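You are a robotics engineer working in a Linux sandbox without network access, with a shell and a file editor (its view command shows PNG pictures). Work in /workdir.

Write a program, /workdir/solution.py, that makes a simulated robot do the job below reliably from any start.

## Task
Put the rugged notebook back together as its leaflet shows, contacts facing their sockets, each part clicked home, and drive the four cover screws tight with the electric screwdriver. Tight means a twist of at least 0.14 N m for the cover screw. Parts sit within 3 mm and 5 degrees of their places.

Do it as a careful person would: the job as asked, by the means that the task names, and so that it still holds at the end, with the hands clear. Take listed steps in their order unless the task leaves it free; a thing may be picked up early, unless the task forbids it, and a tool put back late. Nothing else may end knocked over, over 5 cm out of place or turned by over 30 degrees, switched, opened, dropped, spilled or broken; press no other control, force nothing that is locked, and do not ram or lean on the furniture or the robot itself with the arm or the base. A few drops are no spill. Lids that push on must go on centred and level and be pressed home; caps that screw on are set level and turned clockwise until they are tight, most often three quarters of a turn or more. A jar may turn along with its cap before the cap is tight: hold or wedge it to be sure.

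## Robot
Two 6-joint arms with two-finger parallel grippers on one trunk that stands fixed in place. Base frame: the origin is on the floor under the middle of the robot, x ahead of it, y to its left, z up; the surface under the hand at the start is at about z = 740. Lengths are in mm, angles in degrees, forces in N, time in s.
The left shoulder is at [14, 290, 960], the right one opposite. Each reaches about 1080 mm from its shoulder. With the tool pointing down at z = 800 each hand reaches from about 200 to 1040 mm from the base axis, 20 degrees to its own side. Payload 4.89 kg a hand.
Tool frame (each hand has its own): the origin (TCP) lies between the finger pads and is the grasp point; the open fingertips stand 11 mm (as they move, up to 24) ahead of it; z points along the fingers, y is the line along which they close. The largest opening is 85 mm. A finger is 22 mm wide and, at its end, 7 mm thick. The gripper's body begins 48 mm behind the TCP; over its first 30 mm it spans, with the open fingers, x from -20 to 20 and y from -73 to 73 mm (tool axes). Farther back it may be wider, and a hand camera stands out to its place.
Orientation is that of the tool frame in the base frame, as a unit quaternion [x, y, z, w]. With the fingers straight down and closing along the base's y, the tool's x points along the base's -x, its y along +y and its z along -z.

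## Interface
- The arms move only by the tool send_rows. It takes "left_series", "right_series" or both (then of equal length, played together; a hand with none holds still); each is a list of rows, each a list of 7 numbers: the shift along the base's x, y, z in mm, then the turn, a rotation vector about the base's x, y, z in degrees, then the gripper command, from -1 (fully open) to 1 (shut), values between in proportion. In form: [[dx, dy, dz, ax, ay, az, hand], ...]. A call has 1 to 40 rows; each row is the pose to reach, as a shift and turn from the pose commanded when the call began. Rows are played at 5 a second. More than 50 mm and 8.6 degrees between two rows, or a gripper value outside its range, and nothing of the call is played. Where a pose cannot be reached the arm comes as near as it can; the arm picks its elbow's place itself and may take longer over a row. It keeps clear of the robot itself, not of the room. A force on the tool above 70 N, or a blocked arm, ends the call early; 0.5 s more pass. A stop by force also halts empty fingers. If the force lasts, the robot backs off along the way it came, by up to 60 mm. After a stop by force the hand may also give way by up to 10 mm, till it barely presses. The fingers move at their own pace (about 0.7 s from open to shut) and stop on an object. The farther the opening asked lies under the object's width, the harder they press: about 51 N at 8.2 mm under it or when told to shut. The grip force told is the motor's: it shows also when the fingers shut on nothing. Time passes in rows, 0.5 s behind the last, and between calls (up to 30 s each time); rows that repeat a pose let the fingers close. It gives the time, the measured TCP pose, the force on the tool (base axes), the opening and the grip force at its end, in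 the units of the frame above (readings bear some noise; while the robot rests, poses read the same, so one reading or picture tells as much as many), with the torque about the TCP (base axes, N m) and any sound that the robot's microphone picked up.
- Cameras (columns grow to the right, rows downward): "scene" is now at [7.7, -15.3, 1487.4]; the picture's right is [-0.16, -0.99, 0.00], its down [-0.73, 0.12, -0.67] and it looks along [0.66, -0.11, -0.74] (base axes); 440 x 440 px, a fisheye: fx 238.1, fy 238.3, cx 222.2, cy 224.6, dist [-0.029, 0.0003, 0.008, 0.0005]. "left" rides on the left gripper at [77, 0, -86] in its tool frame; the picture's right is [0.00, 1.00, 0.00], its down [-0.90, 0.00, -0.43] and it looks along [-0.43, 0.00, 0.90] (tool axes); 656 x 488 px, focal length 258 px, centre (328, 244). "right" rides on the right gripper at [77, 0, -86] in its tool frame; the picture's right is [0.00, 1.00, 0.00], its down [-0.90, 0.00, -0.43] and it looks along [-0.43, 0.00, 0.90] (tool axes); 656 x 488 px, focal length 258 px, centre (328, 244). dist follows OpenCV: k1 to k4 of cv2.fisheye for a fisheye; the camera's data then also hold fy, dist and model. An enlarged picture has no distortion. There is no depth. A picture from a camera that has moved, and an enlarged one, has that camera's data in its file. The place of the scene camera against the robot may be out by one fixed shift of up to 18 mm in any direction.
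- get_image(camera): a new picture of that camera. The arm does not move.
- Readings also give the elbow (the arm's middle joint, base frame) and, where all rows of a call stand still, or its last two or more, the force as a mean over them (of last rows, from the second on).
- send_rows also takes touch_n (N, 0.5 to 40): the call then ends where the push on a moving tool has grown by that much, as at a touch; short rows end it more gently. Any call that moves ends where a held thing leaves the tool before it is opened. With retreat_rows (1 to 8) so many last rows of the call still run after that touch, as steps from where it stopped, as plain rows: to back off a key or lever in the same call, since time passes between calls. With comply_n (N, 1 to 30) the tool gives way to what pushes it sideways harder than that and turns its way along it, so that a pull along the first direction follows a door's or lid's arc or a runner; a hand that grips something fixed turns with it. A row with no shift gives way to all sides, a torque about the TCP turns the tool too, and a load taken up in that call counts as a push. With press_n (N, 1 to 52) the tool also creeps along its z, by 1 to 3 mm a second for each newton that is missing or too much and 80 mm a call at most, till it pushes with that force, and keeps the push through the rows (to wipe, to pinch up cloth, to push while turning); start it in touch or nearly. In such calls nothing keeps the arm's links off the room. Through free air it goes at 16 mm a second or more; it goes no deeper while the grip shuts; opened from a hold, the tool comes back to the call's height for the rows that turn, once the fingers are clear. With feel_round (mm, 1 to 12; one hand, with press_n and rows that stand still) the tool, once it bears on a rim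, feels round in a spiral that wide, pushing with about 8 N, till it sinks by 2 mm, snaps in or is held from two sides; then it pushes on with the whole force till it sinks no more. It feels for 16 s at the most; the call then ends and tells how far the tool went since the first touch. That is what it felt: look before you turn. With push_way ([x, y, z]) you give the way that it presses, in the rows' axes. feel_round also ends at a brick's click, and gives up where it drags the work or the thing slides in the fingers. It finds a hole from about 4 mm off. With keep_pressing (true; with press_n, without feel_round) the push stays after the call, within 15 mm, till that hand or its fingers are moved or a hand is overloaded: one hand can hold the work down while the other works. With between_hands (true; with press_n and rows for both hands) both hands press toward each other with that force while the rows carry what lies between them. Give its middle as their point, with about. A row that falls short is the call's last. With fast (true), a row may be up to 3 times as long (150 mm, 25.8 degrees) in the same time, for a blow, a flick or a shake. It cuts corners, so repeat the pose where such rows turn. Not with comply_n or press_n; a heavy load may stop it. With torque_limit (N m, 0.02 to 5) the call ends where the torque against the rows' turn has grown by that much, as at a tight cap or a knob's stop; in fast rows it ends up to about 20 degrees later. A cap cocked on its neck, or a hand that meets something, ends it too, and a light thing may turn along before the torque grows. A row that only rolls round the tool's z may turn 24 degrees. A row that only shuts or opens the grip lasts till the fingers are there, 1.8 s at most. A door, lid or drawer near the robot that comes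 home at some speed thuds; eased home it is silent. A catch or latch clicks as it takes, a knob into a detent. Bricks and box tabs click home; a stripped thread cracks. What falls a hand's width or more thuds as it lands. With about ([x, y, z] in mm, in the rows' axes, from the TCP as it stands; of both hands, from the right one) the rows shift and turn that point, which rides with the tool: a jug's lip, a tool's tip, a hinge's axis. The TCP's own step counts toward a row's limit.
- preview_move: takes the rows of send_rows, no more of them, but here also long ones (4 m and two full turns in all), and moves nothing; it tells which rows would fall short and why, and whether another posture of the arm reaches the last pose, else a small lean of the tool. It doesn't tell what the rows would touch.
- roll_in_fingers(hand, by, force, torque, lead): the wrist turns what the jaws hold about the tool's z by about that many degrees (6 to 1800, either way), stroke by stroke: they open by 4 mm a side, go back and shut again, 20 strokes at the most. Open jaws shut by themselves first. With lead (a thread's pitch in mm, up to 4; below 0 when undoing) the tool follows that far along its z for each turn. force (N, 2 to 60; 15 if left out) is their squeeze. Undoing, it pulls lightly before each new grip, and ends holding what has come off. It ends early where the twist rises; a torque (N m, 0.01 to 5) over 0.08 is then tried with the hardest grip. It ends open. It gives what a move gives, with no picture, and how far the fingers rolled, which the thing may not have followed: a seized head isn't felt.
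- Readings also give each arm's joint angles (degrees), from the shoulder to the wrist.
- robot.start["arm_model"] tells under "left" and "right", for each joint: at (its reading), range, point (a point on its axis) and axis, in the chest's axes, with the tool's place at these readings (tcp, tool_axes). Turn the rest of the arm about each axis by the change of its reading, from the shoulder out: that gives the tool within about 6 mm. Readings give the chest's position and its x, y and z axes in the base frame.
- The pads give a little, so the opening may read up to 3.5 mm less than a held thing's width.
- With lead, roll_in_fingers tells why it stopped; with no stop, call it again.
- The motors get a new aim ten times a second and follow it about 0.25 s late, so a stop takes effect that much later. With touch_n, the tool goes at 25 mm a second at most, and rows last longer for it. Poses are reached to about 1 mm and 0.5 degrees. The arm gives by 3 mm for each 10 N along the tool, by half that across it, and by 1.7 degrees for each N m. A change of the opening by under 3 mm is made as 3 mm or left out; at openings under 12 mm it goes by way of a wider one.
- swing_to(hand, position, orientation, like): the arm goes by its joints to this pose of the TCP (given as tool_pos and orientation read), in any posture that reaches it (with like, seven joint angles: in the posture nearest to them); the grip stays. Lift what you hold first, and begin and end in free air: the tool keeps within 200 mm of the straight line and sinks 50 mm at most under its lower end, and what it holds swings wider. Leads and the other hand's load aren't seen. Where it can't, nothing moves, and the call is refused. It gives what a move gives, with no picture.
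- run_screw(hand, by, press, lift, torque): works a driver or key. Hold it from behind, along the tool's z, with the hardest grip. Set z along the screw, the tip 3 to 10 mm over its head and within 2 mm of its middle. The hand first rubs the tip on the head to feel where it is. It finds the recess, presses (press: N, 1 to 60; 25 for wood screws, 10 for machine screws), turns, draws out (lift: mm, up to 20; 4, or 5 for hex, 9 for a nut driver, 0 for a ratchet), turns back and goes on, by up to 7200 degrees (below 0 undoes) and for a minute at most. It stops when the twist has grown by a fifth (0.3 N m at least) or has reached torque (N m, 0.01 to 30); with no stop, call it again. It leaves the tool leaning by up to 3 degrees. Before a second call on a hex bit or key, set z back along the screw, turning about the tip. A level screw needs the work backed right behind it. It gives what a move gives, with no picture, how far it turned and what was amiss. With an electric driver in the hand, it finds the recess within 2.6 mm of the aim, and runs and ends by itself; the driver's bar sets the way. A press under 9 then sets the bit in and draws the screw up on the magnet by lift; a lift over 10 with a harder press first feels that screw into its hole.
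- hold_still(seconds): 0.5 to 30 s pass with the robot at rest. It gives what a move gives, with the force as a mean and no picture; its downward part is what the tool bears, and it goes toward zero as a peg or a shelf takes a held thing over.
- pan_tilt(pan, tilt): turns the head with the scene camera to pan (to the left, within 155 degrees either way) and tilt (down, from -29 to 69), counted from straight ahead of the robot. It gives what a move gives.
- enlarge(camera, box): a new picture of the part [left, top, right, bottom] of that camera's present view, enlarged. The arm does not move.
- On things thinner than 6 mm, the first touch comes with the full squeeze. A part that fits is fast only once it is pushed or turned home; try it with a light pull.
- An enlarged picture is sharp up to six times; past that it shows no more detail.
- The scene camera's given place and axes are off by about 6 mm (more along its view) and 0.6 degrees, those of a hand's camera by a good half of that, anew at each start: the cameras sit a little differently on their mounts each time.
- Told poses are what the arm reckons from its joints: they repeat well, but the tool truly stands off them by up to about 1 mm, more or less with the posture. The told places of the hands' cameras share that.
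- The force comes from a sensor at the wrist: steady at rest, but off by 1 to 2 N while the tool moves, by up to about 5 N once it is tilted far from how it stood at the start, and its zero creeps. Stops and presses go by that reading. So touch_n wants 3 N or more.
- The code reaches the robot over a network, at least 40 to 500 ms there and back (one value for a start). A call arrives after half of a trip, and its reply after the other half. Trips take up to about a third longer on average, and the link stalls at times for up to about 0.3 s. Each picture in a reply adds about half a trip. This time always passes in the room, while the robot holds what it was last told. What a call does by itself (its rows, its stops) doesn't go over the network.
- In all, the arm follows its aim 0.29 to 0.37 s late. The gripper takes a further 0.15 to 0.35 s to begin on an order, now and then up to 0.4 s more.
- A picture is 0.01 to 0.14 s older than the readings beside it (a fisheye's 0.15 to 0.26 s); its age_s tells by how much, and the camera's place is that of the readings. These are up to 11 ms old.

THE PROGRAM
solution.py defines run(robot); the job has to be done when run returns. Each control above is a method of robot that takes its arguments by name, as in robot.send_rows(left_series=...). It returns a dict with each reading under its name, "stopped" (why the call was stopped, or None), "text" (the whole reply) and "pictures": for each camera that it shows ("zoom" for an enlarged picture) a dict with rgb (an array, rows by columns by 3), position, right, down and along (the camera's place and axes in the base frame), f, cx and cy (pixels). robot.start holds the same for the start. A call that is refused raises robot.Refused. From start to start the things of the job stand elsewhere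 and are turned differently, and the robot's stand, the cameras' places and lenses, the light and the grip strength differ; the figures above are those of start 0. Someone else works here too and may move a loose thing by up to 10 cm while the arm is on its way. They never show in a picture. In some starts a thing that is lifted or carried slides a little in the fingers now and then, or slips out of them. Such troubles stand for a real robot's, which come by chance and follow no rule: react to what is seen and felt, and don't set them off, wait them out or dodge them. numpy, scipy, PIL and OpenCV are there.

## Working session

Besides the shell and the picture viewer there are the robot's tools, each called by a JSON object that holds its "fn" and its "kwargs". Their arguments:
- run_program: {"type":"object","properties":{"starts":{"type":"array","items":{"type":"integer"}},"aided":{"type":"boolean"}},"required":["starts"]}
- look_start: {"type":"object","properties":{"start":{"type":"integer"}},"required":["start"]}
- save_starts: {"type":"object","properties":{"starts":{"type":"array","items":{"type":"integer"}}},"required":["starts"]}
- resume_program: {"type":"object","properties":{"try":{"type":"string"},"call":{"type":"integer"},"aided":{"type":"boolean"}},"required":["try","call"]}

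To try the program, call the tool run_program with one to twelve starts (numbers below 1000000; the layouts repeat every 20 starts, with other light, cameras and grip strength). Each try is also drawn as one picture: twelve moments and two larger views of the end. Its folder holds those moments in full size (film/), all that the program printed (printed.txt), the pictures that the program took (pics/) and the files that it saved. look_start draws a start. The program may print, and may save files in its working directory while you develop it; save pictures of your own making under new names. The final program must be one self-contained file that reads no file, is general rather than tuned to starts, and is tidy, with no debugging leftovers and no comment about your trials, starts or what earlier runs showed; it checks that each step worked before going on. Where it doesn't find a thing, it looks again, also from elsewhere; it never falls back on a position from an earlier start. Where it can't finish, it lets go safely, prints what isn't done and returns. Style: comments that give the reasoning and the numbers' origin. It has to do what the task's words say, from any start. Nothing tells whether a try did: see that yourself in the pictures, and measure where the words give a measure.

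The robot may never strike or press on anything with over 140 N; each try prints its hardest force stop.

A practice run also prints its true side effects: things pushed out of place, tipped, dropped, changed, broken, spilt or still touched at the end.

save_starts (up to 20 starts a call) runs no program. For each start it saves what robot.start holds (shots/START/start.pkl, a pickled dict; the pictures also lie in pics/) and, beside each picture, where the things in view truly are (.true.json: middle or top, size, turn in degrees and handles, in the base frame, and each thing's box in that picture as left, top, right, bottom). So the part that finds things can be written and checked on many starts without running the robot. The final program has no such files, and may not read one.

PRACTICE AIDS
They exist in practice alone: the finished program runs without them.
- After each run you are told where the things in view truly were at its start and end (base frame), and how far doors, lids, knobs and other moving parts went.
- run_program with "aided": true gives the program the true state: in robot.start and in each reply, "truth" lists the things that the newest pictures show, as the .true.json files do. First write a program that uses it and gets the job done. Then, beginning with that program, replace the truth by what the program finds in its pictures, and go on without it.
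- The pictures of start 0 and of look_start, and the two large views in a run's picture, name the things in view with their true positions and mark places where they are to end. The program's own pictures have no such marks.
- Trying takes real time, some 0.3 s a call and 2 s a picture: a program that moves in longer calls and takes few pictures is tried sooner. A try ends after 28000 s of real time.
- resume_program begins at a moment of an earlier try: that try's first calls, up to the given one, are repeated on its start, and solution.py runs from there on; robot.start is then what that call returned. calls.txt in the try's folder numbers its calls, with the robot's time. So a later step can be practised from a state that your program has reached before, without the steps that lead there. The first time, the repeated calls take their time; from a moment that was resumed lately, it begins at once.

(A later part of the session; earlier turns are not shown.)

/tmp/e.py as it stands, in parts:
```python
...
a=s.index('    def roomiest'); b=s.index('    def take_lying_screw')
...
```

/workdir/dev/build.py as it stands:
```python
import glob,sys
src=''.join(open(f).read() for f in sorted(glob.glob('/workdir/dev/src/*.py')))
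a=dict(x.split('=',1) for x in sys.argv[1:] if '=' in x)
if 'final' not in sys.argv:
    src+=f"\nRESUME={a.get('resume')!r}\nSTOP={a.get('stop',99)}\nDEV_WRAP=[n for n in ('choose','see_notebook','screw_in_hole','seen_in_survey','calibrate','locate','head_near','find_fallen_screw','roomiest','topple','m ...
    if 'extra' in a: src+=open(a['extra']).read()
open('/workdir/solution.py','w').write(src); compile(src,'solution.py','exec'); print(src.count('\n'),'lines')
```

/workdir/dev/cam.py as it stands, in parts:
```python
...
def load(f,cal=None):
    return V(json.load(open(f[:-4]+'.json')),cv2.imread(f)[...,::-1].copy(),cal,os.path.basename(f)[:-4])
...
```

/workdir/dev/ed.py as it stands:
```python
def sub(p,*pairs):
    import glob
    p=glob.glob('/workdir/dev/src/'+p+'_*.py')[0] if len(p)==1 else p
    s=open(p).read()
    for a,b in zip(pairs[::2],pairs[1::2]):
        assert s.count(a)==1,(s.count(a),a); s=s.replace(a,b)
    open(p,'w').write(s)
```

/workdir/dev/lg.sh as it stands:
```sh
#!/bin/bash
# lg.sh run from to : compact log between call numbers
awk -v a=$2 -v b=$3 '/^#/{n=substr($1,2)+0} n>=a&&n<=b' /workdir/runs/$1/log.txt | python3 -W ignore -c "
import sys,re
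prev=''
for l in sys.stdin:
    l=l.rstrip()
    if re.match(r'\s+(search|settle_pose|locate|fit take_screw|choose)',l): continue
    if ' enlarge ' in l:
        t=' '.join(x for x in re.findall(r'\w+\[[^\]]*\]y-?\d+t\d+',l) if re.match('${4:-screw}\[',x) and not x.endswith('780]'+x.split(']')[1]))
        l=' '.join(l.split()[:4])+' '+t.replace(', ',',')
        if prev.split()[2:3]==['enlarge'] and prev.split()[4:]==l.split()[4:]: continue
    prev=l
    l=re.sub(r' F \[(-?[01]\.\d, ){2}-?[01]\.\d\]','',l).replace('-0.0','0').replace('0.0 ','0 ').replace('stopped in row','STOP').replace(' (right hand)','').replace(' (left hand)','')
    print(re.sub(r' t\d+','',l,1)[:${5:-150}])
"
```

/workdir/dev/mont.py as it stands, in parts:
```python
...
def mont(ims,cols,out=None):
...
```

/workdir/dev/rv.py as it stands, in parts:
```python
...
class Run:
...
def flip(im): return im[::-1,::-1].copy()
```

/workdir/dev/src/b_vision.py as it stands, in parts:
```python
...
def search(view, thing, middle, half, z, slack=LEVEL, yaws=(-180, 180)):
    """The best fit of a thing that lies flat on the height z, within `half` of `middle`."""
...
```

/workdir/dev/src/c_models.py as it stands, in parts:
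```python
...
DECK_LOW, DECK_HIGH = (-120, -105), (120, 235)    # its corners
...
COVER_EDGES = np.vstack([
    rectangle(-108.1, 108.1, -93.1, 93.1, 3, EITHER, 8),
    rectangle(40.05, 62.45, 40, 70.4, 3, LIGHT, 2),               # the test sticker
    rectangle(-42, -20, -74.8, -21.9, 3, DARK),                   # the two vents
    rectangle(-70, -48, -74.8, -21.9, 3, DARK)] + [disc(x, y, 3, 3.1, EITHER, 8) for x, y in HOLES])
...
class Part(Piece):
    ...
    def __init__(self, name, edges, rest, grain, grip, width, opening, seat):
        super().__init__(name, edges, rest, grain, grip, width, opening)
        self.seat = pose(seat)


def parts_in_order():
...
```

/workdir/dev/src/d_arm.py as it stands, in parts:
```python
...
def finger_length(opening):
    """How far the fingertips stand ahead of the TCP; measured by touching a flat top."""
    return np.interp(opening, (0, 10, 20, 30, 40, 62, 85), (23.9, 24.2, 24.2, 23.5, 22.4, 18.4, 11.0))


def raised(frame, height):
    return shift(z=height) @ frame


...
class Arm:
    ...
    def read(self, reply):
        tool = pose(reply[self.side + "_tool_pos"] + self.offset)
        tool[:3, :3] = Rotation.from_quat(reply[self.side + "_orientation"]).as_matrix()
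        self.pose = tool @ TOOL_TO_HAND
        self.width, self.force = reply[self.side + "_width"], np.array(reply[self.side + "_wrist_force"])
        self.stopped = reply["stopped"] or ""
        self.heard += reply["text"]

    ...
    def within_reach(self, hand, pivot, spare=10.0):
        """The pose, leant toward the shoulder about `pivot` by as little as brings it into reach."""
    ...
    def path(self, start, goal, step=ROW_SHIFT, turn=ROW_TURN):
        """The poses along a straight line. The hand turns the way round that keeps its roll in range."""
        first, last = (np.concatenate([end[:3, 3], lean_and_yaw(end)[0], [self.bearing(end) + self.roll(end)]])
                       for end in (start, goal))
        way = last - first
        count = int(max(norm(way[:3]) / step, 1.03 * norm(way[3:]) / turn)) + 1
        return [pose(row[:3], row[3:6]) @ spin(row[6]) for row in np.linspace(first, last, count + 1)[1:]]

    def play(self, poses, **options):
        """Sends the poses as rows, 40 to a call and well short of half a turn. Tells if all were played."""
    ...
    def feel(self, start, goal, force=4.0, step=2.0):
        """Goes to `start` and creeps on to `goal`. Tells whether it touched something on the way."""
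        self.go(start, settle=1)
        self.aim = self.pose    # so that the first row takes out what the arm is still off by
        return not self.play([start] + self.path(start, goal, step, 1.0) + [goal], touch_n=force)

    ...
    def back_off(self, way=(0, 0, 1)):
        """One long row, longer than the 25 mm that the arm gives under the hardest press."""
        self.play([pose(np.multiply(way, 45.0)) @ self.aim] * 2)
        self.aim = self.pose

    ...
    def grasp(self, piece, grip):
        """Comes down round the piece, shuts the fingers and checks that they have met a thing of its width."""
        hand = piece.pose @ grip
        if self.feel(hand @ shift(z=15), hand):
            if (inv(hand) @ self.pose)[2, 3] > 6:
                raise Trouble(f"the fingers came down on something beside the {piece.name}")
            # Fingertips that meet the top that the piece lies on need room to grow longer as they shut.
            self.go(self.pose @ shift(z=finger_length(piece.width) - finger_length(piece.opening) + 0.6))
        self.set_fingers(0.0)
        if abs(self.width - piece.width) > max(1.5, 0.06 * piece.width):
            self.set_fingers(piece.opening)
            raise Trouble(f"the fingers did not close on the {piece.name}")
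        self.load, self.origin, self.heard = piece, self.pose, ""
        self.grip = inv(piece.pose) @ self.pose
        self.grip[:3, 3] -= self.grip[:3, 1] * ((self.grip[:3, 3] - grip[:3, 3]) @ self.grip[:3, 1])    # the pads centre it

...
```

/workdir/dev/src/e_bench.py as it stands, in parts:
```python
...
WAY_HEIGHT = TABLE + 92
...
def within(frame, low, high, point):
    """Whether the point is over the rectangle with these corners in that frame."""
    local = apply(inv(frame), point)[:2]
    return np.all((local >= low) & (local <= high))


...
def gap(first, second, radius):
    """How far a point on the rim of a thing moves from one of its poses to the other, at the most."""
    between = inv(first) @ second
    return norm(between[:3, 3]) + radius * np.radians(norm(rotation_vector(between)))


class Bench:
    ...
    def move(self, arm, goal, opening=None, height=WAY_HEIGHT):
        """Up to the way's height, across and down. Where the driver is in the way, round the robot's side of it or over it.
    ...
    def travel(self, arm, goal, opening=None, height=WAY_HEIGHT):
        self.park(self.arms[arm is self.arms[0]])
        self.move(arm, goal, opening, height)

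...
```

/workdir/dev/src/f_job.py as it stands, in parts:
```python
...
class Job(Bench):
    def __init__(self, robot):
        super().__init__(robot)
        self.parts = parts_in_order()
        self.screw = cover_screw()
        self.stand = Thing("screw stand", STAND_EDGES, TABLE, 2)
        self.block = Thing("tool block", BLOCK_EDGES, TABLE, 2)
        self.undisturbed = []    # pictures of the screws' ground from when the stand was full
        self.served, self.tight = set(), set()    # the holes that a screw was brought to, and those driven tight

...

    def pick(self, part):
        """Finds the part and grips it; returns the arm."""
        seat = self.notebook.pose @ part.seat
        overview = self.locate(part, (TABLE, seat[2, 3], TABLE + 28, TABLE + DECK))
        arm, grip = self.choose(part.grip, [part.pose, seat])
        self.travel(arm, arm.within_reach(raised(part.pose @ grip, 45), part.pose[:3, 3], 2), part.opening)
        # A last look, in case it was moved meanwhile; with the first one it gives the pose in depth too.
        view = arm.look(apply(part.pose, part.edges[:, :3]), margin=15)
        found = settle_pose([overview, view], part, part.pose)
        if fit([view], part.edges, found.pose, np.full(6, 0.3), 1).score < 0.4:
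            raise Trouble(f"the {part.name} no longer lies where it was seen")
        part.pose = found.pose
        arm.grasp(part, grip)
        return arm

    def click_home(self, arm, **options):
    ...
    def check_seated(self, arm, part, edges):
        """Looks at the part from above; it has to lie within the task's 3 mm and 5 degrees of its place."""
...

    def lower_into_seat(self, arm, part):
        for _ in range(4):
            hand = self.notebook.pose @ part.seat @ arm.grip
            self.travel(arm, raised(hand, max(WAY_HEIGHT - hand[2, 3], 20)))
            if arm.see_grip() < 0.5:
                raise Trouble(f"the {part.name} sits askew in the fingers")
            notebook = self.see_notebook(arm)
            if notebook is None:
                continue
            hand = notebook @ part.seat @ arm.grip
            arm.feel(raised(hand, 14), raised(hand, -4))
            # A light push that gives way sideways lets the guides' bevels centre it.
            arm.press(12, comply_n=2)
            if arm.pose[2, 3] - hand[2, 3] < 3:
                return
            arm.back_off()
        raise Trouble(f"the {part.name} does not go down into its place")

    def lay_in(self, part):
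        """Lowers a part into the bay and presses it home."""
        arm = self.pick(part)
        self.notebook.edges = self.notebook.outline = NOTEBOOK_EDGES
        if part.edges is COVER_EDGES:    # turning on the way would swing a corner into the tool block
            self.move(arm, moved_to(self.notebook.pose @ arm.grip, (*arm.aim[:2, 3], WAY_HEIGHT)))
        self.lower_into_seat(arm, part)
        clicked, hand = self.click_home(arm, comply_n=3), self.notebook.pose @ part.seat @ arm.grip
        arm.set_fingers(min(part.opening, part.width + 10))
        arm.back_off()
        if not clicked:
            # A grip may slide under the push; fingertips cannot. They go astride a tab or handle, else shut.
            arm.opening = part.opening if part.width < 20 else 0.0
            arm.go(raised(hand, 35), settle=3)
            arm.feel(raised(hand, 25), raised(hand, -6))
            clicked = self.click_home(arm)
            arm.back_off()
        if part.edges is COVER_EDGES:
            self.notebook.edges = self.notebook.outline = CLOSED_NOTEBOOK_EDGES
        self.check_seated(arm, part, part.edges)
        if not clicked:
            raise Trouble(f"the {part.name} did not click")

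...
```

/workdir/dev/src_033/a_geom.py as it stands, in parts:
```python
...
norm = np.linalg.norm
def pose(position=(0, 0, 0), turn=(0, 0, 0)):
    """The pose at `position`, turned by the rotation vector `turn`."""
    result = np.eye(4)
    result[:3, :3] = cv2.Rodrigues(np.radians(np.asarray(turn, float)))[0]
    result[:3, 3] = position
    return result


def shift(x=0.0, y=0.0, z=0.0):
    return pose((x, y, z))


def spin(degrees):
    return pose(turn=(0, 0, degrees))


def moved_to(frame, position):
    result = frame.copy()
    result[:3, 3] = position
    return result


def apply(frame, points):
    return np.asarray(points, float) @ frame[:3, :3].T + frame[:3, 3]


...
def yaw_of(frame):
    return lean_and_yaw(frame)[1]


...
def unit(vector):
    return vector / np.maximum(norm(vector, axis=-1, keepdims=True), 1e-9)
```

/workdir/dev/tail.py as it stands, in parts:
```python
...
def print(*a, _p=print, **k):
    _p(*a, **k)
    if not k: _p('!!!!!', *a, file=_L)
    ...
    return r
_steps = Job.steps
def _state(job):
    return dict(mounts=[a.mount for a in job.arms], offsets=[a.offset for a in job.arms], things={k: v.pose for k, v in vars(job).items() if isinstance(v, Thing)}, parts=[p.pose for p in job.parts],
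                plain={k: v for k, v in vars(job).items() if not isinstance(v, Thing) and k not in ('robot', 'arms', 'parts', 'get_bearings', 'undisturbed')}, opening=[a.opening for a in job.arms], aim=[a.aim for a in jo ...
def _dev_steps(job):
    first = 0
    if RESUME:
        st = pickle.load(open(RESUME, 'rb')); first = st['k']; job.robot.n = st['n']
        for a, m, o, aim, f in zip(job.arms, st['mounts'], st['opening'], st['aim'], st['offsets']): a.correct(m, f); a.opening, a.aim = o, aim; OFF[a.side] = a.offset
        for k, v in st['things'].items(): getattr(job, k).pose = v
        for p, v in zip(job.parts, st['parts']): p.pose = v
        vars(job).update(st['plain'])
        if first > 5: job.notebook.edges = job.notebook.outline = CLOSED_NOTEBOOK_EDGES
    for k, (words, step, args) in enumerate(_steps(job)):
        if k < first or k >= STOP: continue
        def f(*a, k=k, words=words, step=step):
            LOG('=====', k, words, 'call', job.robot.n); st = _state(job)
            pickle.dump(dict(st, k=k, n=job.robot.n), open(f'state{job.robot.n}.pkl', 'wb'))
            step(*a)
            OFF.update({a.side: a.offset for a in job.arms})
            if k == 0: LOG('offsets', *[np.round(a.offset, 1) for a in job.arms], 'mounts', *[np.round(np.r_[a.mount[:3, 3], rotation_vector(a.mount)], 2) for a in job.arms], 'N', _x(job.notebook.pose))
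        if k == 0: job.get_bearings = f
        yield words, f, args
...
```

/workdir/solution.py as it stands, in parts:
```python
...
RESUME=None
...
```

```bash
cd /workdir; python3 dev/st.py 041 | cut -c1-330; dev/lg.sh 041_start33 44 84 module 190; grep -n "run_screw" runs/041_start32/log.txt | cut -c1-220
```

```text
10 END t 677 52/25/25/38/38 2#75:grip s0.91 [-0.8, 0.0, -6.3, -0.1, -0.8, 0.0] | 9#240:LIMIT | 10#254:grip s0.89 [0.4, 0.2, -3.9, 0.0, -0.0, 0.0]
28 END t 608 52/52/25/38/38 2#75:grip s0.75 [-0.7, 0.3, -7.0, 0.3, -0.6, -0.2] | 3#99:the battery slipped out of the fingers. | 5#172:the base cover slipped out of the fingers.
29 END t 609 38/25/38/38/38 5#149:the base cover no longer lies where it was seen.
30 END t 540 52/25/38/38/38 
31 END t 669 52/25/38/25/38 
32 END t 663 52/38/38/25/25 
33 END t 205  1#48:the memory module slipped out of the fingers. | 1#60:the memory module slipped out of the fingers. | 1#71:the fingers came down on something beside the memory module. | 1#80:LIMIT | 1#81:the arm was stopped on its way. | 1#92:the fingers came down on something beside the memory module. | 1#103:the fingers came
34 END t 612 38/38/52/10/25 2#70:the hard disk slipped out of the fingers. | 2#83:the hard disk slipped out of the fingers.
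35 END t 542 38/25/38/25/38 10#258:grip s0.94 [0.4, -0.4, -2.9, -0.1, 0.1, -0.0]
36 END t 617 52/25/25/25/25 2#74:grip s0.68 [1.2, -0.7, -7.1, 0.1, 0.5, 0.2] | 10#256:grip s0.91 [-0.5, 0.2, -5.3, 0.1, -0.0, -0.1]
37 END t 583 52/38/38/38/38 7#202:feel_round z-1]}
38 END t 733 52/38/25/38/38 2#73:the fingers did not close on the hard disk. | 2#88:the hard disk slipped out of the fingers. | 6#213:the screw slipped out of the fingers. | 7#245:the screw slipped out of the fingers. | 10#354:grip s0.94 [0.1, 0.2, -2.6, 0.1, 0.4, 0.1] | 10#359:grip s0.88 [-0.3, 0.0, -5.3, -0.1, 0.2, 0.2]
#44 l r2  [790.3 100.2 788.9 0 0.1 20.1] w 44.5
#45 l r10 {'touch_n': 4.0} [790.4 100.5 773.9 0 0.1 20.7] w 44.5
#46 l r4  [790.4 100.5 774.2 0 0.2 20.7] w 30.0
#47 l r3  [790.6 99.8 832.5 0 0.2 20.7] w 30.0
#48 l r12  [537.5 -77.9 832.5 -0.2 0.1 0.6] w 0 STOP 12: the held thing left the tool; the comma
!!!!! Trouble in fitting the memory module: the memory module slipped out of the fingers.
#49 l r16  [430 559.9 1049.9 -0.2 0 0.1] w 0.0
#50 r r11  [565.4 -134.4 1028.8 0 -0.1 0.0] w 85.1
#51 enlarge right module[538,-78,767]y-90t0
===== 1 fitting the memory module call 51
#52 r r5  [559.2 -78.0 873.5 0 -0.1 0.0] w 85.1
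#53 enlarge right module[538,-78,767]y-90t0
#54 r r1  [535.6 -77.2 832.2 -0.1 0.1 -0.5] w 44.1
#55 r r2  [535.7 -77.5 831.1 -0.1 0.1 -0.5] w 44.1
#56 enlarge right module[538,-78,767]y-90t0
      fit pick Fit(536.5 -77.5 765.8 0 0.3 -0.3 s1.00 v1.00) d 0.1 -0.1 -0.1 0 0.1 0.0
#57 r r2  [536.2 -77.3 801.0 -0.1 0.1 -0.5] w 44.1
#58 r r10 {'touch_n': 4.0} [536.3 -77.5 785.6 -0.1 0.1 -0.5] w 44.1
#59 r r4  [536.3 -77.4 785.9 0.1 0.1 -0.2] w 30.0
#60 r r2  [535.8 -77.2 831.7 0.1 0.1 -0.2] w 0 STOP 2: the held thing left the tool; the comma
!!!!! Trouble in fitting the memory module: the memory module slipped out of the fingers.
#61 r r1  [536.0 -77.2 831.5 0.1 0.1 -0.2] w 0.0
#62 r r6  [565.6 -135.0 1028.4 -0.1 0.1 -0.2] w 85.1
#63 enlarge right module[550,-57,766]y-92t17
===== 1 fitting the memory module call 63
#64 r r5  [557.8 -77.7 873.1 -0.2 0.2 -0.2] w 85.1
#65 enlarge right module[550,-57,766]y-92t17
#66 r r3  [547.4 -51.1 832.0 -16.3 -6.9 -1.5] w 44.5
#67 r r2  [547.3 -51.4 827.7 -16.3 -6.9 -1.5] w 44.1
#68 enlarge right module[550,-57,766]y-92t17
      fit pick Fit(549.3 -56.6 764.6 -16.4 -6.3 -1.3 s0.78 v1.00) d 0 0 -0.2 0 0.2 0.1
#69 r r2  [545.7 -45.5 799.9 -16.2 -6.5 -1.5] F [0.8, 3.4, 5.1] w 45.6
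#70 r r2  [545.8 -48.1 796.8 -16.4 -6.3 -1.5] F [0.8, 0.6, 3.0] w 45.6
#71 r r10 {'touch_n': 4.0} [545.2 -47.3 795.3 -16.3 -7.0 -1.2] F [0.1, -0.7, 3.4] w 45.6 STOP 5: the force on the tool changed by as muc
!!!!! Trouble in fitting the memory module: the fingers came down on something beside the memory module.
#72 r r1  [544.3 -48.0 831.2 -16.3 -7.0 -1.0] w 44.5
#73 r r6  [565.8 -134.4 1028.5 -0.2 -0.1 0.2] w 85.1
#74 enlarge right module[550,-56,766]y-92t17
===== 1 fitting the memory module call 74
#75 r r5  [571.2 -57.2 873.1 -0.3 0 0.2] w 85.1
#76 enlarge right module[550,-56,766]y-92t17
#77 r r3  [546.2 -51.2 831.5 -16.7 -6.9 -1.0] w 44.1
#78 r r2  [546.1 -51.1 827.7 -16.7 -6.9 -1.0] w 44.1
#79 enlarge right module[550,-56,766]y-92t17
      fit pick Fit(549.2 -56.2 764.0 -16.6 -6.6 -0.9 s0.76 v1.00) d 0.2 0 0 0 0.2 0.1
#80 r r2  [545.8 -47.7 809.1 -16.5 -6.9 -0.9] w 44.1 STOP 2: the force on the tool passed its limit at 70 N (the readings are from after the stop); the commanded pose is now the measured one
#81 r r2  [545.4 -47.5 854.4 -16.8 -6.9 -1.0] w 44.1
!!!!! Trouble in fitting the memory module: the arm was stopped on its way.
#82 r r6  [565.4 -134.7 1028.4 -0.1 -0.1 0.1] w 85.1
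#83 enlarge right module[550,-56,766]y-92t17
===== 1 fitting the memory module call 83
#84 r r5  [571.7 -56.7 872.6 -0.2 0 0.1] w 85.1
426:#261 t519 r run_screw {'by': 7200, 'press': 12, 'lift': 4} [579.3 0.4 977.1 -0.4 -10.0 -0.1] F [-0.5, 0.3, -3.2] w 41.9 the bit has found no recess ['turned: 0.0']
432:#266 t551 r run_screw {'by': 7200, 'press': 12, 'lift': 4} [576.3 -2.5 975.6 -0.2 -8.9 1.4] F [-0.4, -0.1, -5.4] w 41.9 the twist has grown ['heard: click', 'turned: 0.0']
438:#271 t579 r run_screw {'by': 7200, 'press': 12, 'lift': 4} [773.9 -2.3 975.6 -0.1 -8.4 1.4] F [-0.1, -0.2, -5.1] w 41.9 the twist has grown ['heard: click', 'turned: 0.0']
444:#276 t610 r run_screw {'by': 7200, 'press': 12, 'lift': 4} [772.7 -168.7 975.6 0.0 -8.9 1.8] F [-0.3, 0.1, -5.0] w 41.9 the twist has grown ['heard: click', 'turned: 0.0']
450:#281 t642 r run_screw {'by': 7200, 'press': 12, 'lift': 4} [578.3 -169.1 975.7 0.0 -8.6 1.8] F [-0.2, -0.3, -5.5] w 41.9 the twist has grown ['heard: click', 'turned: 0.0']
```

```bash
cd /workdir; ls runs/041_start33/pics | grep -E "^0?(5[0-9]|6[0-9])" | tr '\n' ' '; cat dev/rv.py; cat dev/mont.py | head -30
```

```text
053_zoom.json 053_zoom.png 064_zoom.json 064_zoom.png 066_zoom.json 066_zoom.png exec(open('/workdir/dev/dv.py').read())
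import re
for f in sorted(glob.glob('/workdir/dev/src/[d-z]_*.py')): exec(compile(open(f).read(),f,'exec'))
def T6(v):
    v=[float(x) for x in (v.split() if isinstance(v,str) else v)]; return pose(v[:3],(v[3],v[4],0))@spin(v[5])
class Run:
    def __init__(s,name):
        s.d='/workdir/runs/'+name; s.L=open(s.d+'/log.txt').read().split('\n')
        st=sorted(glob.glob(s.d+'/state*.pkl'),key=lambda f:int(re.findall(r'state(\d+)',f)[0]))
        s.st=pickle.load(open(st[-1],'rb')); s.mount=dict(zip(('left','right'),s.st['mounts'])); s.off=dict(zip(('left','right'),s.st.get('offsets',[(0,0,0)]*2))); s.N=s.st['things']['notebook']
        s.calls={int(l.split()[0][1:]):(i,l) for i,l in enumerate(s.L) if l.startswith('#')}
        fs=sorted([f for f in glob.glob(s.d+'/pics/*.png') if not os.path.basename(f).startswith('000')],key=lambda f:int(os.path.basename(f).split('_')[0]))
        ns=[n for n,(i,l) in s.calls.items() if l.split()[2] in('enlarge','get_image')]
        s.files=dict(zip(ns[::-1],fs[::-1]))
    def view(s,n):
        h=s.calls[n][1].split()[3]; f=s.files[n]
        return View(loadpic(f),s.mount.get(h,np.eye(4)),s.off.get(h,(0,0,0)))
    def hand(s,n):
        h=s.calls[n][1].split()[3][0]
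        for k in range(n,0,-1):
            l=s.calls[k][1]
            if l.split()[2]==h: return T6(re.search(r' \[([-\d. ]+)\] F',l).group(1))
    def before(s,pat):
        "call numbers of the last picture before each line that matches"
        out=[];n=None;step=None
        for l in s.L:
            if l.startswith('====='): step=int(l.split()[1])
            if l.startswith('#') and ' enlarge ' in l: n=int(l.split()[0][1:])
            if re.search(pat,l) and (not out or out[-1][0]!=n): out.append((n,step,l))
        return out
PARTS=parts_in_order()
def flip(im): return im[::-1,::-1].copy()
import sys,cv2,numpy as np
def mont(ims,cols,out=None):
    h=max(i.shape[0] for i in ims);w=max(i.shape[1] for i in ims)
    rows=(len(ims)+cols-1)//cols
    M=np.zeros((rows*h,cols*w,3),np.uint8)
    for k,i in enumerate(ims):
        if i.ndim==2: i=cv2.cvtColor(i,cv2.COLOR_GRAY2BGR)
        M[k//cols*h:k//cols*h+i.shape[0],k%cols*w:k%cols*w+i.shape[1]]=i
    if out: cv2.imwrite(out,M)
    return M
if __name__=='__main__':
    out,cols,rot=sys.argv[1],int(sys.argv[2]),int(sys.argv[3])
    ims=[cv2.imread(f) for f in sys.argv[4:]]
    if rot: ims=[i[::-1,::-1].copy() for i in ims]
    for i,f in zip(ims,sys.argv[4:]): cv2.putText(i,f.split('/')[-1][:-4],(3,14),0,0.5,(0,255,255),1)
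    mont(ims,cols,out)
```

```bash
cd /workdir/dev; python3 - <<'EOF'
exec(open('rv.py').read())
from mont import mont
r=Run('041_start33')
ims=[flip(cv2.imread(r.files[n])) for n in (63,68)]
mont(ims,2,'/tmp/a.png')
EOF
```

```text
(no output)
```

View /tmp/a.png

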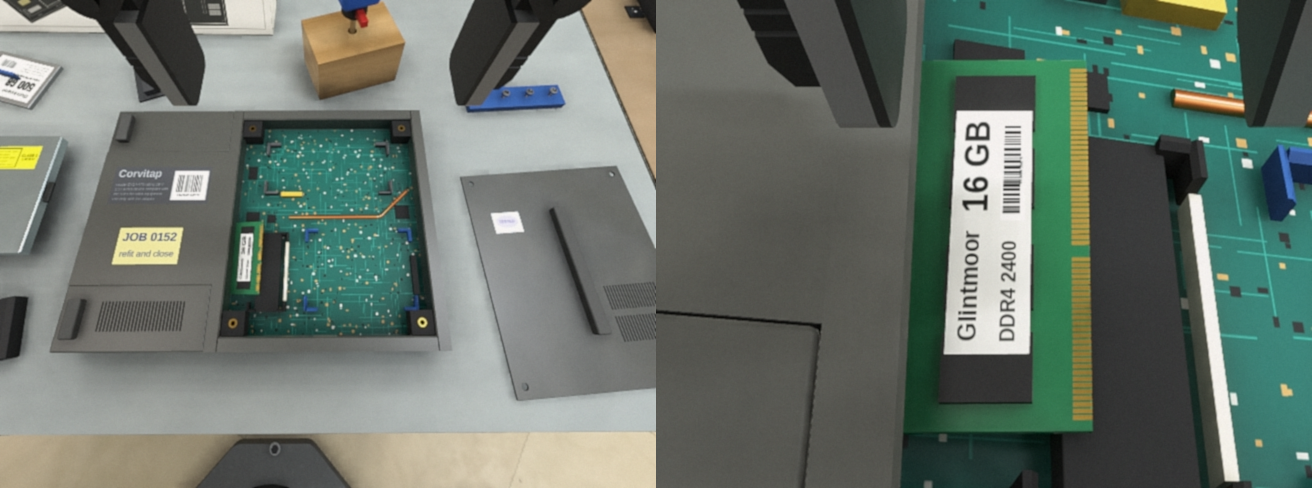

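```bash
cd /workdir/dev; cat > landed.py <<'EOF'
import sys,glob,re,numpy as np
key={'memory':'module','hard':'disk','battery':'pack','optical':'drive','base':'cover','screw':'screw','screwdriver':'screwdriver'}
for pat in sys.argv[1:]:
  for d in sorted(glob.glob(f'/workdir/runs/{pat}_start*'),key=lambda d:int(d.split('start')[1])):
    try: L=open(d+'/log.txt').read().split('\n')
    except: continue
    N=[l for l in L if l.startswith('offsets')]
    if not N: continue
    N=np.array([float(x) for x in N[0].split(' N ')[1].split()[:2]])
    for i,l in enumerate(L):
        m=re.search(r'!!!!!.*: the (\w+).* slipped',l)
        if not m or m.group(1)=='screw': continue
        k=key[m.group(1)]; prev=[x for x in L[:i] if x.startswith('#')][-1]
        at=[float(x) for x in prev.split('[')[1].split()[:3]]; row=re.search(r'row (\d+)',prev)
        land=None
        for x in L[i:]:
            t=re.search(r'\b'+k+r'\[(.*?)\]y(-?\d+)t(\d+)',x)
            if t: land=(np.array(eval(t.group(1)))-[*N,740]).round().astype(int).tolist(),'y'+t.group(2),'t'+t.group(3); break
        nxt=[x for x in L[i+1:] if x.startswith('!!!!!') or x.startswith('=====')]
        step=[x for x in L[:i] if x.startswith('=====')][-1].split()[1]
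        ev=[]
        for x in nxt:
            if x.startswith('====='):
                if x.split()[1]!=step: break
            elif 'slipped' in x: break
            elif 'back together' not in x: ev.append(x.split(': ',1)[-1][:28] if 'Not done' not in x else 'GIVEN UP')
        print(d[-12:].split('/')[-1].replace('_start','/'),prev.split()[0],k,prev.split()[3],row and row.group(1),(np.array(at)-[*N,740]).round().astype(int).tolist(),'->',*(land or ['?']),'|'.join(ev))
EOF
python3 landed.py 031 032 033 039 041
```

```text
032/3 #151 cover r3 3 [-42, -266, 92] -> [-42, -266, 7] y-13 t0 
033/10 #94 pack r17 4 [-78, 308, 92] -> [-104, 369, 8] y-93 t0 
039/3 #71 disk r3 3 [177, 442, 92] -> [177, 442, 9] y-165 t0 
039/6 #83 disk r3 3 [162, 398, 91] -> [163, 398, 9] y126 t0 
039/6 #97 disk r3 3 [162, 398, 92] -> [162, 397, 9] y126 t0 
039/10 #93 pack r3 3 [-121, 404, 92] -> [-121, 406, 8] y-93 t0 
039/21 #75 disk r2 2 [-49, -31, 64] -> [-51, -32, 28] y-90 t0 
039/21 #174 cover r3 3 [-54, -234, 93] -> [-54, -234, 7] y-91 t0 
039/25 #69 disk r3 None [166, 468, 93] -> [165, 469, 9] y-120 t0 
039/25 #159 cover r3 3 [-77, -246, 92] -> [-76, -246, 7] y177 t0 
041/28 #99 pack r7 7 [56, 0, 92] -> [52, 1, 30] y-87 t4 
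041/28 #172 cover r3 3 [-19, -233, 92] -> [-20, -231, 7] y-97 t0 
041/33 #48 module r12 12 [-51, 56, 92] -> [-51, 56, 27] y-90 t0 
041/33 #60 module r2 2 [-53, 57, 92] -> [-39, 77, 26] y-92 t17 the fingers came down on som|the arm was stopped on its w|the fingers came down on som|the fingers came down on som|the fingers came down on som|the arm was stopped on its w|GIVEN UP
041/34 #70 disk r3 3 [190, 400, 91] -> [191, 401, 9] y147 t0 
041/34 #83 disk r27 6 [138, 304, 92] -> [163, 350, 9] y161 t0 
041/38 #88 disk r3 None [193, 95, 92] -> [193, 96, 9] y92 t0 
```

```bash
cd /workdir; python3 - <<'EOF'
import sys; sys.path.insert(0,'/workdir/dev')
from ed import sub
sub('c', '''        self.seat = pose(seat)
''', '''        self.seat = pose(seat)
        self.baulked = None    # its pose when the fingers last failed to take it
''')
sub('d', "if self.feel(hand @ shift(z=15), hand):", "if self.feel(hand @ shift(z=25), hand):    # from above the bay's rim, should it lie in the bay")
sub('f', '''    def pick(self, part):
        """Finds the part and grips it; returns the arm."""
''', '''    def drag(self, arm, part, yaw):
        """Slides a part that leaves the fingers no room, with the shut fingertips on its top.

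        In the bay there is room at its seat, on the table away from the notebook. A guide may
        catch it on the way there, so each drag veers another way.
        """
        point = part.pose[:3, 3]
        way = (apply(self.notebook.pose, part.seat[:3, 3]) - point) * (1, 1, 0)
        if not within(self.notebook.pose, DECK_LOW, DECK_HIGH, point):
            way = -way
        way = apply(spin(next(self.veers)), unit(way) * np.clip(norm(way), 12, 25))
        hand = arm.within_reach(pose(point, (0, 0, yaw)) @ shift(z=finger_length(0)), point)
        self.travel(arm, raised(hand, 45), 0.0)
        arm.feel(raised(hand, 25), raised(hand, -3), step=1)
        arm.play([arm.aim] * 4 + arm.path(arm.aim, pose(way) @ arm.aim, 2), press_n=8)
        arm.back_off()
        part.pose, part.baulked = pose(way) @ part.pose, None

    def pick(self, part):
        """Finds the part and grips it; returns the arm."""
''', '''        self.travel(arm, arm.within_reach(raised(part.pose @ grip, 45), part.pose[:3, 3], 2), part.opening)
''', '''        if part.baulked is not None and gap(part.baulked, part.pose, part.radius) < 10:
            self.drag(arm, part, yaw_of(part.pose @ grip))
            return self.pick(part)
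        self.travel(arm, arm.within_reach(raised(part.pose @ grip, 45), part.pose[:3, 3], 2), part.opening)
''', '''        part.pose = found.pose
        arm.grasp(part, grip)
        return arm
''', '''        part.pose = part.baulked = found.pose
        arm.grasp(part, grip)
        part.baulked = None
        return arm
''', '''        if part.edges is COVER_EDGES:    # turning on the way would swing a corner into the tool block
            self.move(arm, moved_to(self.notebook.pose @ arm.grip, (*arm.aim[:2, 3], WAY_HEIGHT)))
        self.lower_into_seat(arm, part)
''', '''        # One that has slipped right into its seat, where it lies a mm high, is not lifted again. It may have clicked.
        fell_in = gap(raised(self.notebook.pose @ part.seat, 1), part.pose, part.radius) < 2.5
        if not fell_in:
            self.lower_into_seat(arm, part)
''', '''    def lower_into_seat(self, arm, part):
        for _ in range(4):
''', '''    def lower_into_seat(self, arm, part):
        if part.edges is COVER_EDGES:    # turning on the way would swing a corner into the tool block
            self.move(arm, moved_to(self.notebook.pose @ arm.grip, (*arm.aim[:2, 3], WAY_HEIGHT)))
        for _ in range(4):
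''', '''        self.check_seated(arm, part, part.edges)
        if not clicked:
''', '''        self.check_seated(arm, part, part.edges)
        if not clicked and not fell_in:
''', '''        self.undisturbed = [] ''', '''        self.veers = itertools.cycle((0, 60, -60))
        self.undisturbed = [] ''')
t=open('dev/tail.py').read().replace("'get_bearings', 'undisturbed')","'get_bearings', 'undisturbed', 'veers')"); open('dev/tail.py','w').write(t)
t=open('dev/build.py').read().replace("'move_into_the_open')","'move_into_the_open','drag')"); open('dev/build.py','w').write(t)
EOF
ls runs/041_start33/state*; python3 dev/build.py resume=/workdir/runs/041_start33/state63.pkl stop=2
```

```text
runs/041_start33/state0.pkl
runs/041_start33/state106.pkl
runs/041_start33/state116.pkl
runs/041_start33/state37.pkl
runs/041_start33/state51.pkl
runs/041_start33/state63.pkl
runs/041_start33/state74.pkl
runs/041_start33/state83.pkl
runs/041_start33/state95.pkl
1572 lines
```

{"fn": "resume_program", "kwargs": {"try": "041_start33", "call": 63, "aided": true}}

```text
start 33: the program ran to its end; ended at 120 s after 0 calls; force stops 0; side effects: none; picture: runs/042_start33/film.png
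truly, at the start (base frame, mm): short memory module middle [792.0, 99.0, 756.0], turned -70.0 degrees; tabbed hard disk middle [784.0, 277.0, 749.0], turned 74.0 degrees; flat battery pack middle [478.0, 222.0, 748.0], turned -79.0 degrees; modular optical drive middle [618.0, 229.0, 771.0], turned -180.0 degrees; vented base cover middle [543.0, -389.0, 747.0], turned -86.0 degrees; cover screw middle [747.0, -327.0, 752.0], turned -87.0 degrees; cover screw middle [749.0, -357.0, 752.0], turned -87.0 degrees; foam block middle [618.0, 232.0, 749.0], turned -90.0 degrees; foam rib middle [792.0, 99.0, 747.0], turned -70.0 degrees; electric cross screwdriver middle [799.0, -165.0, 899.0], turned -72.0 degrees; rugged notebook middle [590.0, -70.0, 765.0], turned -90.0 degrees; way bar (green end pushed in: it drives in; red: o middle [794.0, -166.0, 848.0], slid to 5.0 (shut -5.0, open 5.0); leaflet middle [959.0, 150.0, 873.0], turned -91.0 degrees; blue screw stand middle [750.0, -372.0, 745.0], turned -87.0 degrees; heat sink middle [680.0, 455.0, 760.0], turned -90.0 degrees; electric cross screwdriver shaft middle [800.0, -165.0, 795.0], turned to 0.0 degrees (shut 0.0, open 360.0)
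truly, at the end (base frame, mm): short memory module middle [550.0, -57.0, 766.0], turned -92.0 degrees; tabbed hard disk middle [784.0, 277.0, 749.0], turned 74.0 degrees; flat battery pack middle [478.0, 222.0, 748.0], turned -79.0 degrees; modular optical drive middle [618.0, 229.0, 771.0], turned -180.0 degrees; vented base cover middle [543.0, -389.0, 747.0], turned -86.0 degrees; cover screw middle [747.0, -327.0, 752.0], turned -87.0 degrees; cover screw middle [749.0, -357.0, 752.0], turned -87.0 degrees; cover screw middle [750.0, -387.0, 752.0], turned -87.0 degrees; cover screw middle [752.0, -417.0, 752.0], turned -87.0 degrees; electric cross screwdriver middle [799.0, -165.0, 899.0], turned -72.0 degrees; rugged notebook middle [590.0, -70.0, 765.0], turned -90.0 degrees; boot stick middle [470.0, 510.0, 767.0], turned -90.0 degrees; way bar (green end pushed in: it drives in; red: o middle [794.0, -166.0, 848.0], slid to 5.0 (shut -5.0, open 5.0); processor middle [480.0, 610.0, 755.0], turned -90.0 degrees; stick holder middle [470.0, 510.0, 747.0], turned -90.0 degrees; processor rest middle [480.0, 610.0, 746.0], turned -90.0 degrees
truly, parts that move: way bar (green end pushed in: it drives in; red: o slides from -5 (shut) to 5 (open) mm: 5 at the start, 5 to 5 on the way, 5 at the end; electric cross screwdriver shaft turns from 0 (shut) to 360 (open) degrees: 0 at the start, 0 to 0 on the way, 0 at the end
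Traceback (most recent call last):
  File "solution.py", line 1570, in run
    try: _run(p)
         ~~~~^^^
  File "solution.py", line 1480, in run
    job = Job(robot)
  File "solution.py", line 1023, in __init__
    super().__init__(robot)
    ~~~~~~~~~~~~~~~~^^^^^^^
  File "solution.py", line 782, in __init__
    self.arms = [Arm(robot, "left"), Arm(robot, "right")]
                 ~~~^^^^^^^^^^^^^^^
  File "solution.py", line 571, in __init__
    self.lens = View(robot.start["pictures"][side])
                     ~~~~~~~~~~~~~~~~~~~~~~~^^^^^^
KeyError: 'left'
```

{"fn": "resume_program", "kwargs": {"try": "041_start33", "call": 62, "aided": true}}

```text
start 33: the program ran to its end; ended at 120 s after 0 calls; force stops 0; side effects: none; picture: runs/043_start33/film.png
truly, at the start (base frame, mm): short memory module middle [792.0, 99.0, 756.0], turned -70.0 degrees; tabbed hard disk middle [784.0, 277.0, 749.0], turned 74.0 degrees; flat battery pack middle [478.0, 222.0, 748.0], turned -79.0 degrees; modular optical drive middle [618.0, 229.0, 771.0], turned -180.0 degrees; vented base cover middle [543.0, -389.0, 747.0], turned -86.0 degrees; cover screw middle [747.0, -327.0, 752.0], turned -87.0 degrees; cover screw middle [749.0, -357.0, 752.0], turned -87.0 degrees; foam block middle [618.0, 232.0, 749.0], turned -90.0 degrees; foam rib middle [792.0, 99.0, 747.0], turned -70.0 degrees; electric cross screwdriver middle [799.0, -165.0, 899.0], turned -72.0 degrees; rugged notebook middle [590.0, -70.0, 765.0], turned -90.0 degrees; way bar (green end pushed in: it drives in; red: o middle [794.0, -166.0, 848.0], slid to 5.0 (shut -5.0, open 5.0); leaflet middle [959.0, 150.0, 873.0], turned -91.0 degrees; blue screw stand middle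 [750.0, -372.0, 745.0], turned -87.0 degrees; heat sink middle [680.0, 455.0, 760.0], turned -90.0 degrees; electric cross screwdriver shaft middle [800.0, -165.0, 795.0], turned to 0.0 degrees (shut 0.0, open 360.0)
truly, at the end (base frame, mm): short memory module middle [550.0, -57.0, 766.0], turned -92.0 degrees; tabbed hard disk middle [784.0, 277.0, 749.0], turned 74.0 degrees; flat battery pack middle [478.0, 222.0, 748.0], turned -79.0 degrees; modular optical drive middle [618.0, 229.0, 771.0], turned -180.0 degrees; vented base cover middle [543.0, -389.0, 747.0], turned -86.0 degrees; cover screw middle [747.0, -327.0, 752.0], turned -87.0 degrees; cover screw middle [749.0, -357.0, 752.0], turned -87.0 degrees; cover screw middle [750.0, -387.0, 752.0], turned -87.0 degrees; cover screw middle [752.0, -417.0, 752.0], turned -87.0 degrees; electric cross screwdriver middle [799.0, -165.0, 899.0], turned -72.0 degrees; rugged notebook middle [590.0, -70.0, 765.0], turned -90.0 degrees; boot stick middle [470.0, 510.0, 767.0], turned -90.0 degrees; way bar (green end pushed in: it drives in; red: o middle [794.0, -166.0, 848.0], slid to 5.0 (shut -5.0, open 5.0); processor middle [480.0, 610.0, 755.0], turned -90.0 degrees; stick holder middle [470.0, 510.0, 747.0], turned -90.0 degrees; processor rest middle [480.0, 610.0, 746.0], turned -90.0 degrees
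truly, parts that move: way bar (green end pushed in: it drives in; red: o slides from -5 (shut) to 5 (open) mm: 5 at the start, 5 to 5 on the way, 5 at the end; electric cross screwdriver shaft turns from 0 (shut) to 360 (open) degrees: 0 at the start, 0 to 0 on the way, 0 at the end
Traceback (most recent call last):
  File "solution.py", line 1570, in run
    try: _run(p)
         ~~~~^^^
  File "solution.py", line 1480, in run
    job = Job(robot)
  File "solution.py", line 1023, in __init__
    super().__init__(robot)
    ~~~~~~~~~~~~~~~~^^^^^^^
  File "solution.py", line 782, in __init__
    self.arms = [Arm(robot, "left"), Arm(robot, "right")]
                 ~~~^^^^^^^^^^^^^^^
  File "solution.py", line 571, in __init__
    self.lens = View(robot.start["pictures"][side])
                     ~~~~~~~~~~~~~~~~~~~~~~~^^^^^^
KeyError: 'left'
```

```bash
cd /workdir; dev/lg.sh 043_start33 60 140 module 170 | cut -c1-170
```

```text
(no output)
```

```bash
cd /workdir; python3 - <<'EOF'
t=open('dev/tail.py').read()
t=t.replace("_steps = Job.steps\n","""if RESUME:
    _ai = Arm.__init__
    def _init(a, robot, side):
        s0 = pickle.load(open('/workdir/shots/0/start.pkl', 'rb')); now = robot.start
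        j = __import__('json').load(open(os.path.dirname(RESUME) + f'/pics/000_{side}.json'))
        robot.start = s0; _ai(a, robot, side); robot.start = now; a.read(now); a.aim = a.pose
        a.lens.focal = j['f']; a.lens.centre = np.array([j['cx'], j['cy']]) - .5
    Arm.__init__ = _init
_steps = Job.steps
""")
open('dev/tail.py','w').write(t)
EOF
ls shots/0; cat runs/041_start33/pics/000_left.json | head -c 400; python3 dev/build.py resume=/workdir/runs/041_start33/state63.pkl stop=2
```

```text
pics
start.pkl
{"position": [543.2, 160.9, 1131.7], "right": [-0.0001, 1.0, -0.0002], "down": [0.9032, 0.0001, 0.4291], "along": [0.4291, -0.0001, -0.9032], "f": 258.1, "cx": 328.0, "cy": 244.0, "age_s": 0.048}1580 lines
```

{"fn": "resume_program", "kwargs": {"try": "041_start33", "call": 62, "aided": true}}

```text
start 33: the program ran to its end; ended at 357 s after 135 calls; force stops 2, the hardest at 70 N; side effects: none; picture: runs/044_start33/film.png
truly, at the start (base frame, mm): short memory module middle [792.0, 99.0, 756.0], turned -70.0 degrees; tabbed hard disk middle [784.0, 277.0, 749.0], turned 74.0 degrees; flat battery pack middle [478.0, 222.0, 748.0], turned -79.0 degrees; modular optical drive middle [618.0, 229.0, 771.0], turned -180.0 degrees; vented base cover middle [543.0, -389.0, 747.0], turned -86.0 degrees; cover screw middle [747.0, -327.0, 752.0], turned -87.0 degrees; cover screw middle [749.0, -357.0, 752.0], turned -87.0 degrees; foam block middle [618.0, 232.0, 749.0], turned -90.0 degrees; foam rib middle [792.0, 99.0, 747.0], turned -70.0 degrees; electric cross screwdriver middle [799.0, -165.0, 899.0], turned -72.0 degrees; rugged notebook middle [590.0, -70.0, 765.0], turned -90.0 degrees; way bar (green end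 pushed in: it drives in; red: o middle [794.0, -166.0, 848.0], slid to 5.0 (shut -5.0, open 5.0); leaflet middle [959.0, 150.0, 873.0], turned -91.0 degrees; blue screw stand middle [750.0, -372.0, 745.0], turned -87.0 degrees; heat sink middle [680.0, 455.0, 760.0], turned -90.0 degrees; electric cross screwdriver shaft middle [800.0, -165.0, 795.0], turned to 0.0 degrees (shut 0.0, open 360.0)
truly, at the end (base frame, mm): short memory module middle [551.0, -58.0, 766.0], turned -89.0 degrees; tabbed hard disk middle [784.0, 277.0, 749.0], turned 74.0 degrees; flat battery pack middle [478.0, 222.0, 748.0], turned -79.0 degrees; modular optical drive middle [618.0, 229.0, 771.0], turned -180.0 degrees; vented base cover middle [543.0, -389.0, 747.0], turned -86.0 degrees; boot stick middle [470.0, 510.0, 767.0], turned -90.0 degrees; processor middle [480.0, 610.0, 755.0], turned -90.0 degrees; stick holder middle [470.0, 510.0, 747.0], turned -90.0 degrees; processor rest middle [480.0, 610.0, 746.0], turned -90.0 degrees; thumb nut middle [550.0, 550.0, 755.0], turned -90.0 degrees; thumb nut middle [550.0, 605.0, 755.0], turned -90.0 degrees; cooler fan middle [540.0, 455.0, 748.0], turned -90.0 degrees; long memory module middle [680.0, 546.0, 765.0], turned -90.0 degrees; long memory module middle [680.0, 572.0, 765.0], turned -90.0 degrees; long memory module middle [680.0, 598.0, 765.0], turned -90.0 degrees; long memory module middle [680.0, 624.0, 765.0], turned -90.0 degrees
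truly, parts that move: way bar (green end pushed in: it drives in; red: o slides from -5 (shut) to 5 (open) mm: 5 at the start, 5 to 5 on the way, 5 at the end; electric cross screwdriver shaft turns from 0 (shut) to 360 (open) degrees: 0 at the start, 0 to 0 on the way, 0 at the end
Trouble in fitting the memory module: the fingers came down on something beside the memory module.
Trouble in fitting the memory module: the fingers came down on something beside the memory module.
Trouble in fitting the memory module: the fingers came down on something beside the memory module.
Trouble in fitting the memory module: the arm was stopped on its way.
Trouble in fitting the memory module: the fingers came down on something beside the memory module.
Trouble in fitting the memory module: the fingers came down on something beside the memory module.
Trouble in fitting the memory module: the fingers came down on something beside the memory module.
Trouble in fitting the memory module: the fingers came down on something beside the memory module.
Not done: fitting the memory module.
```

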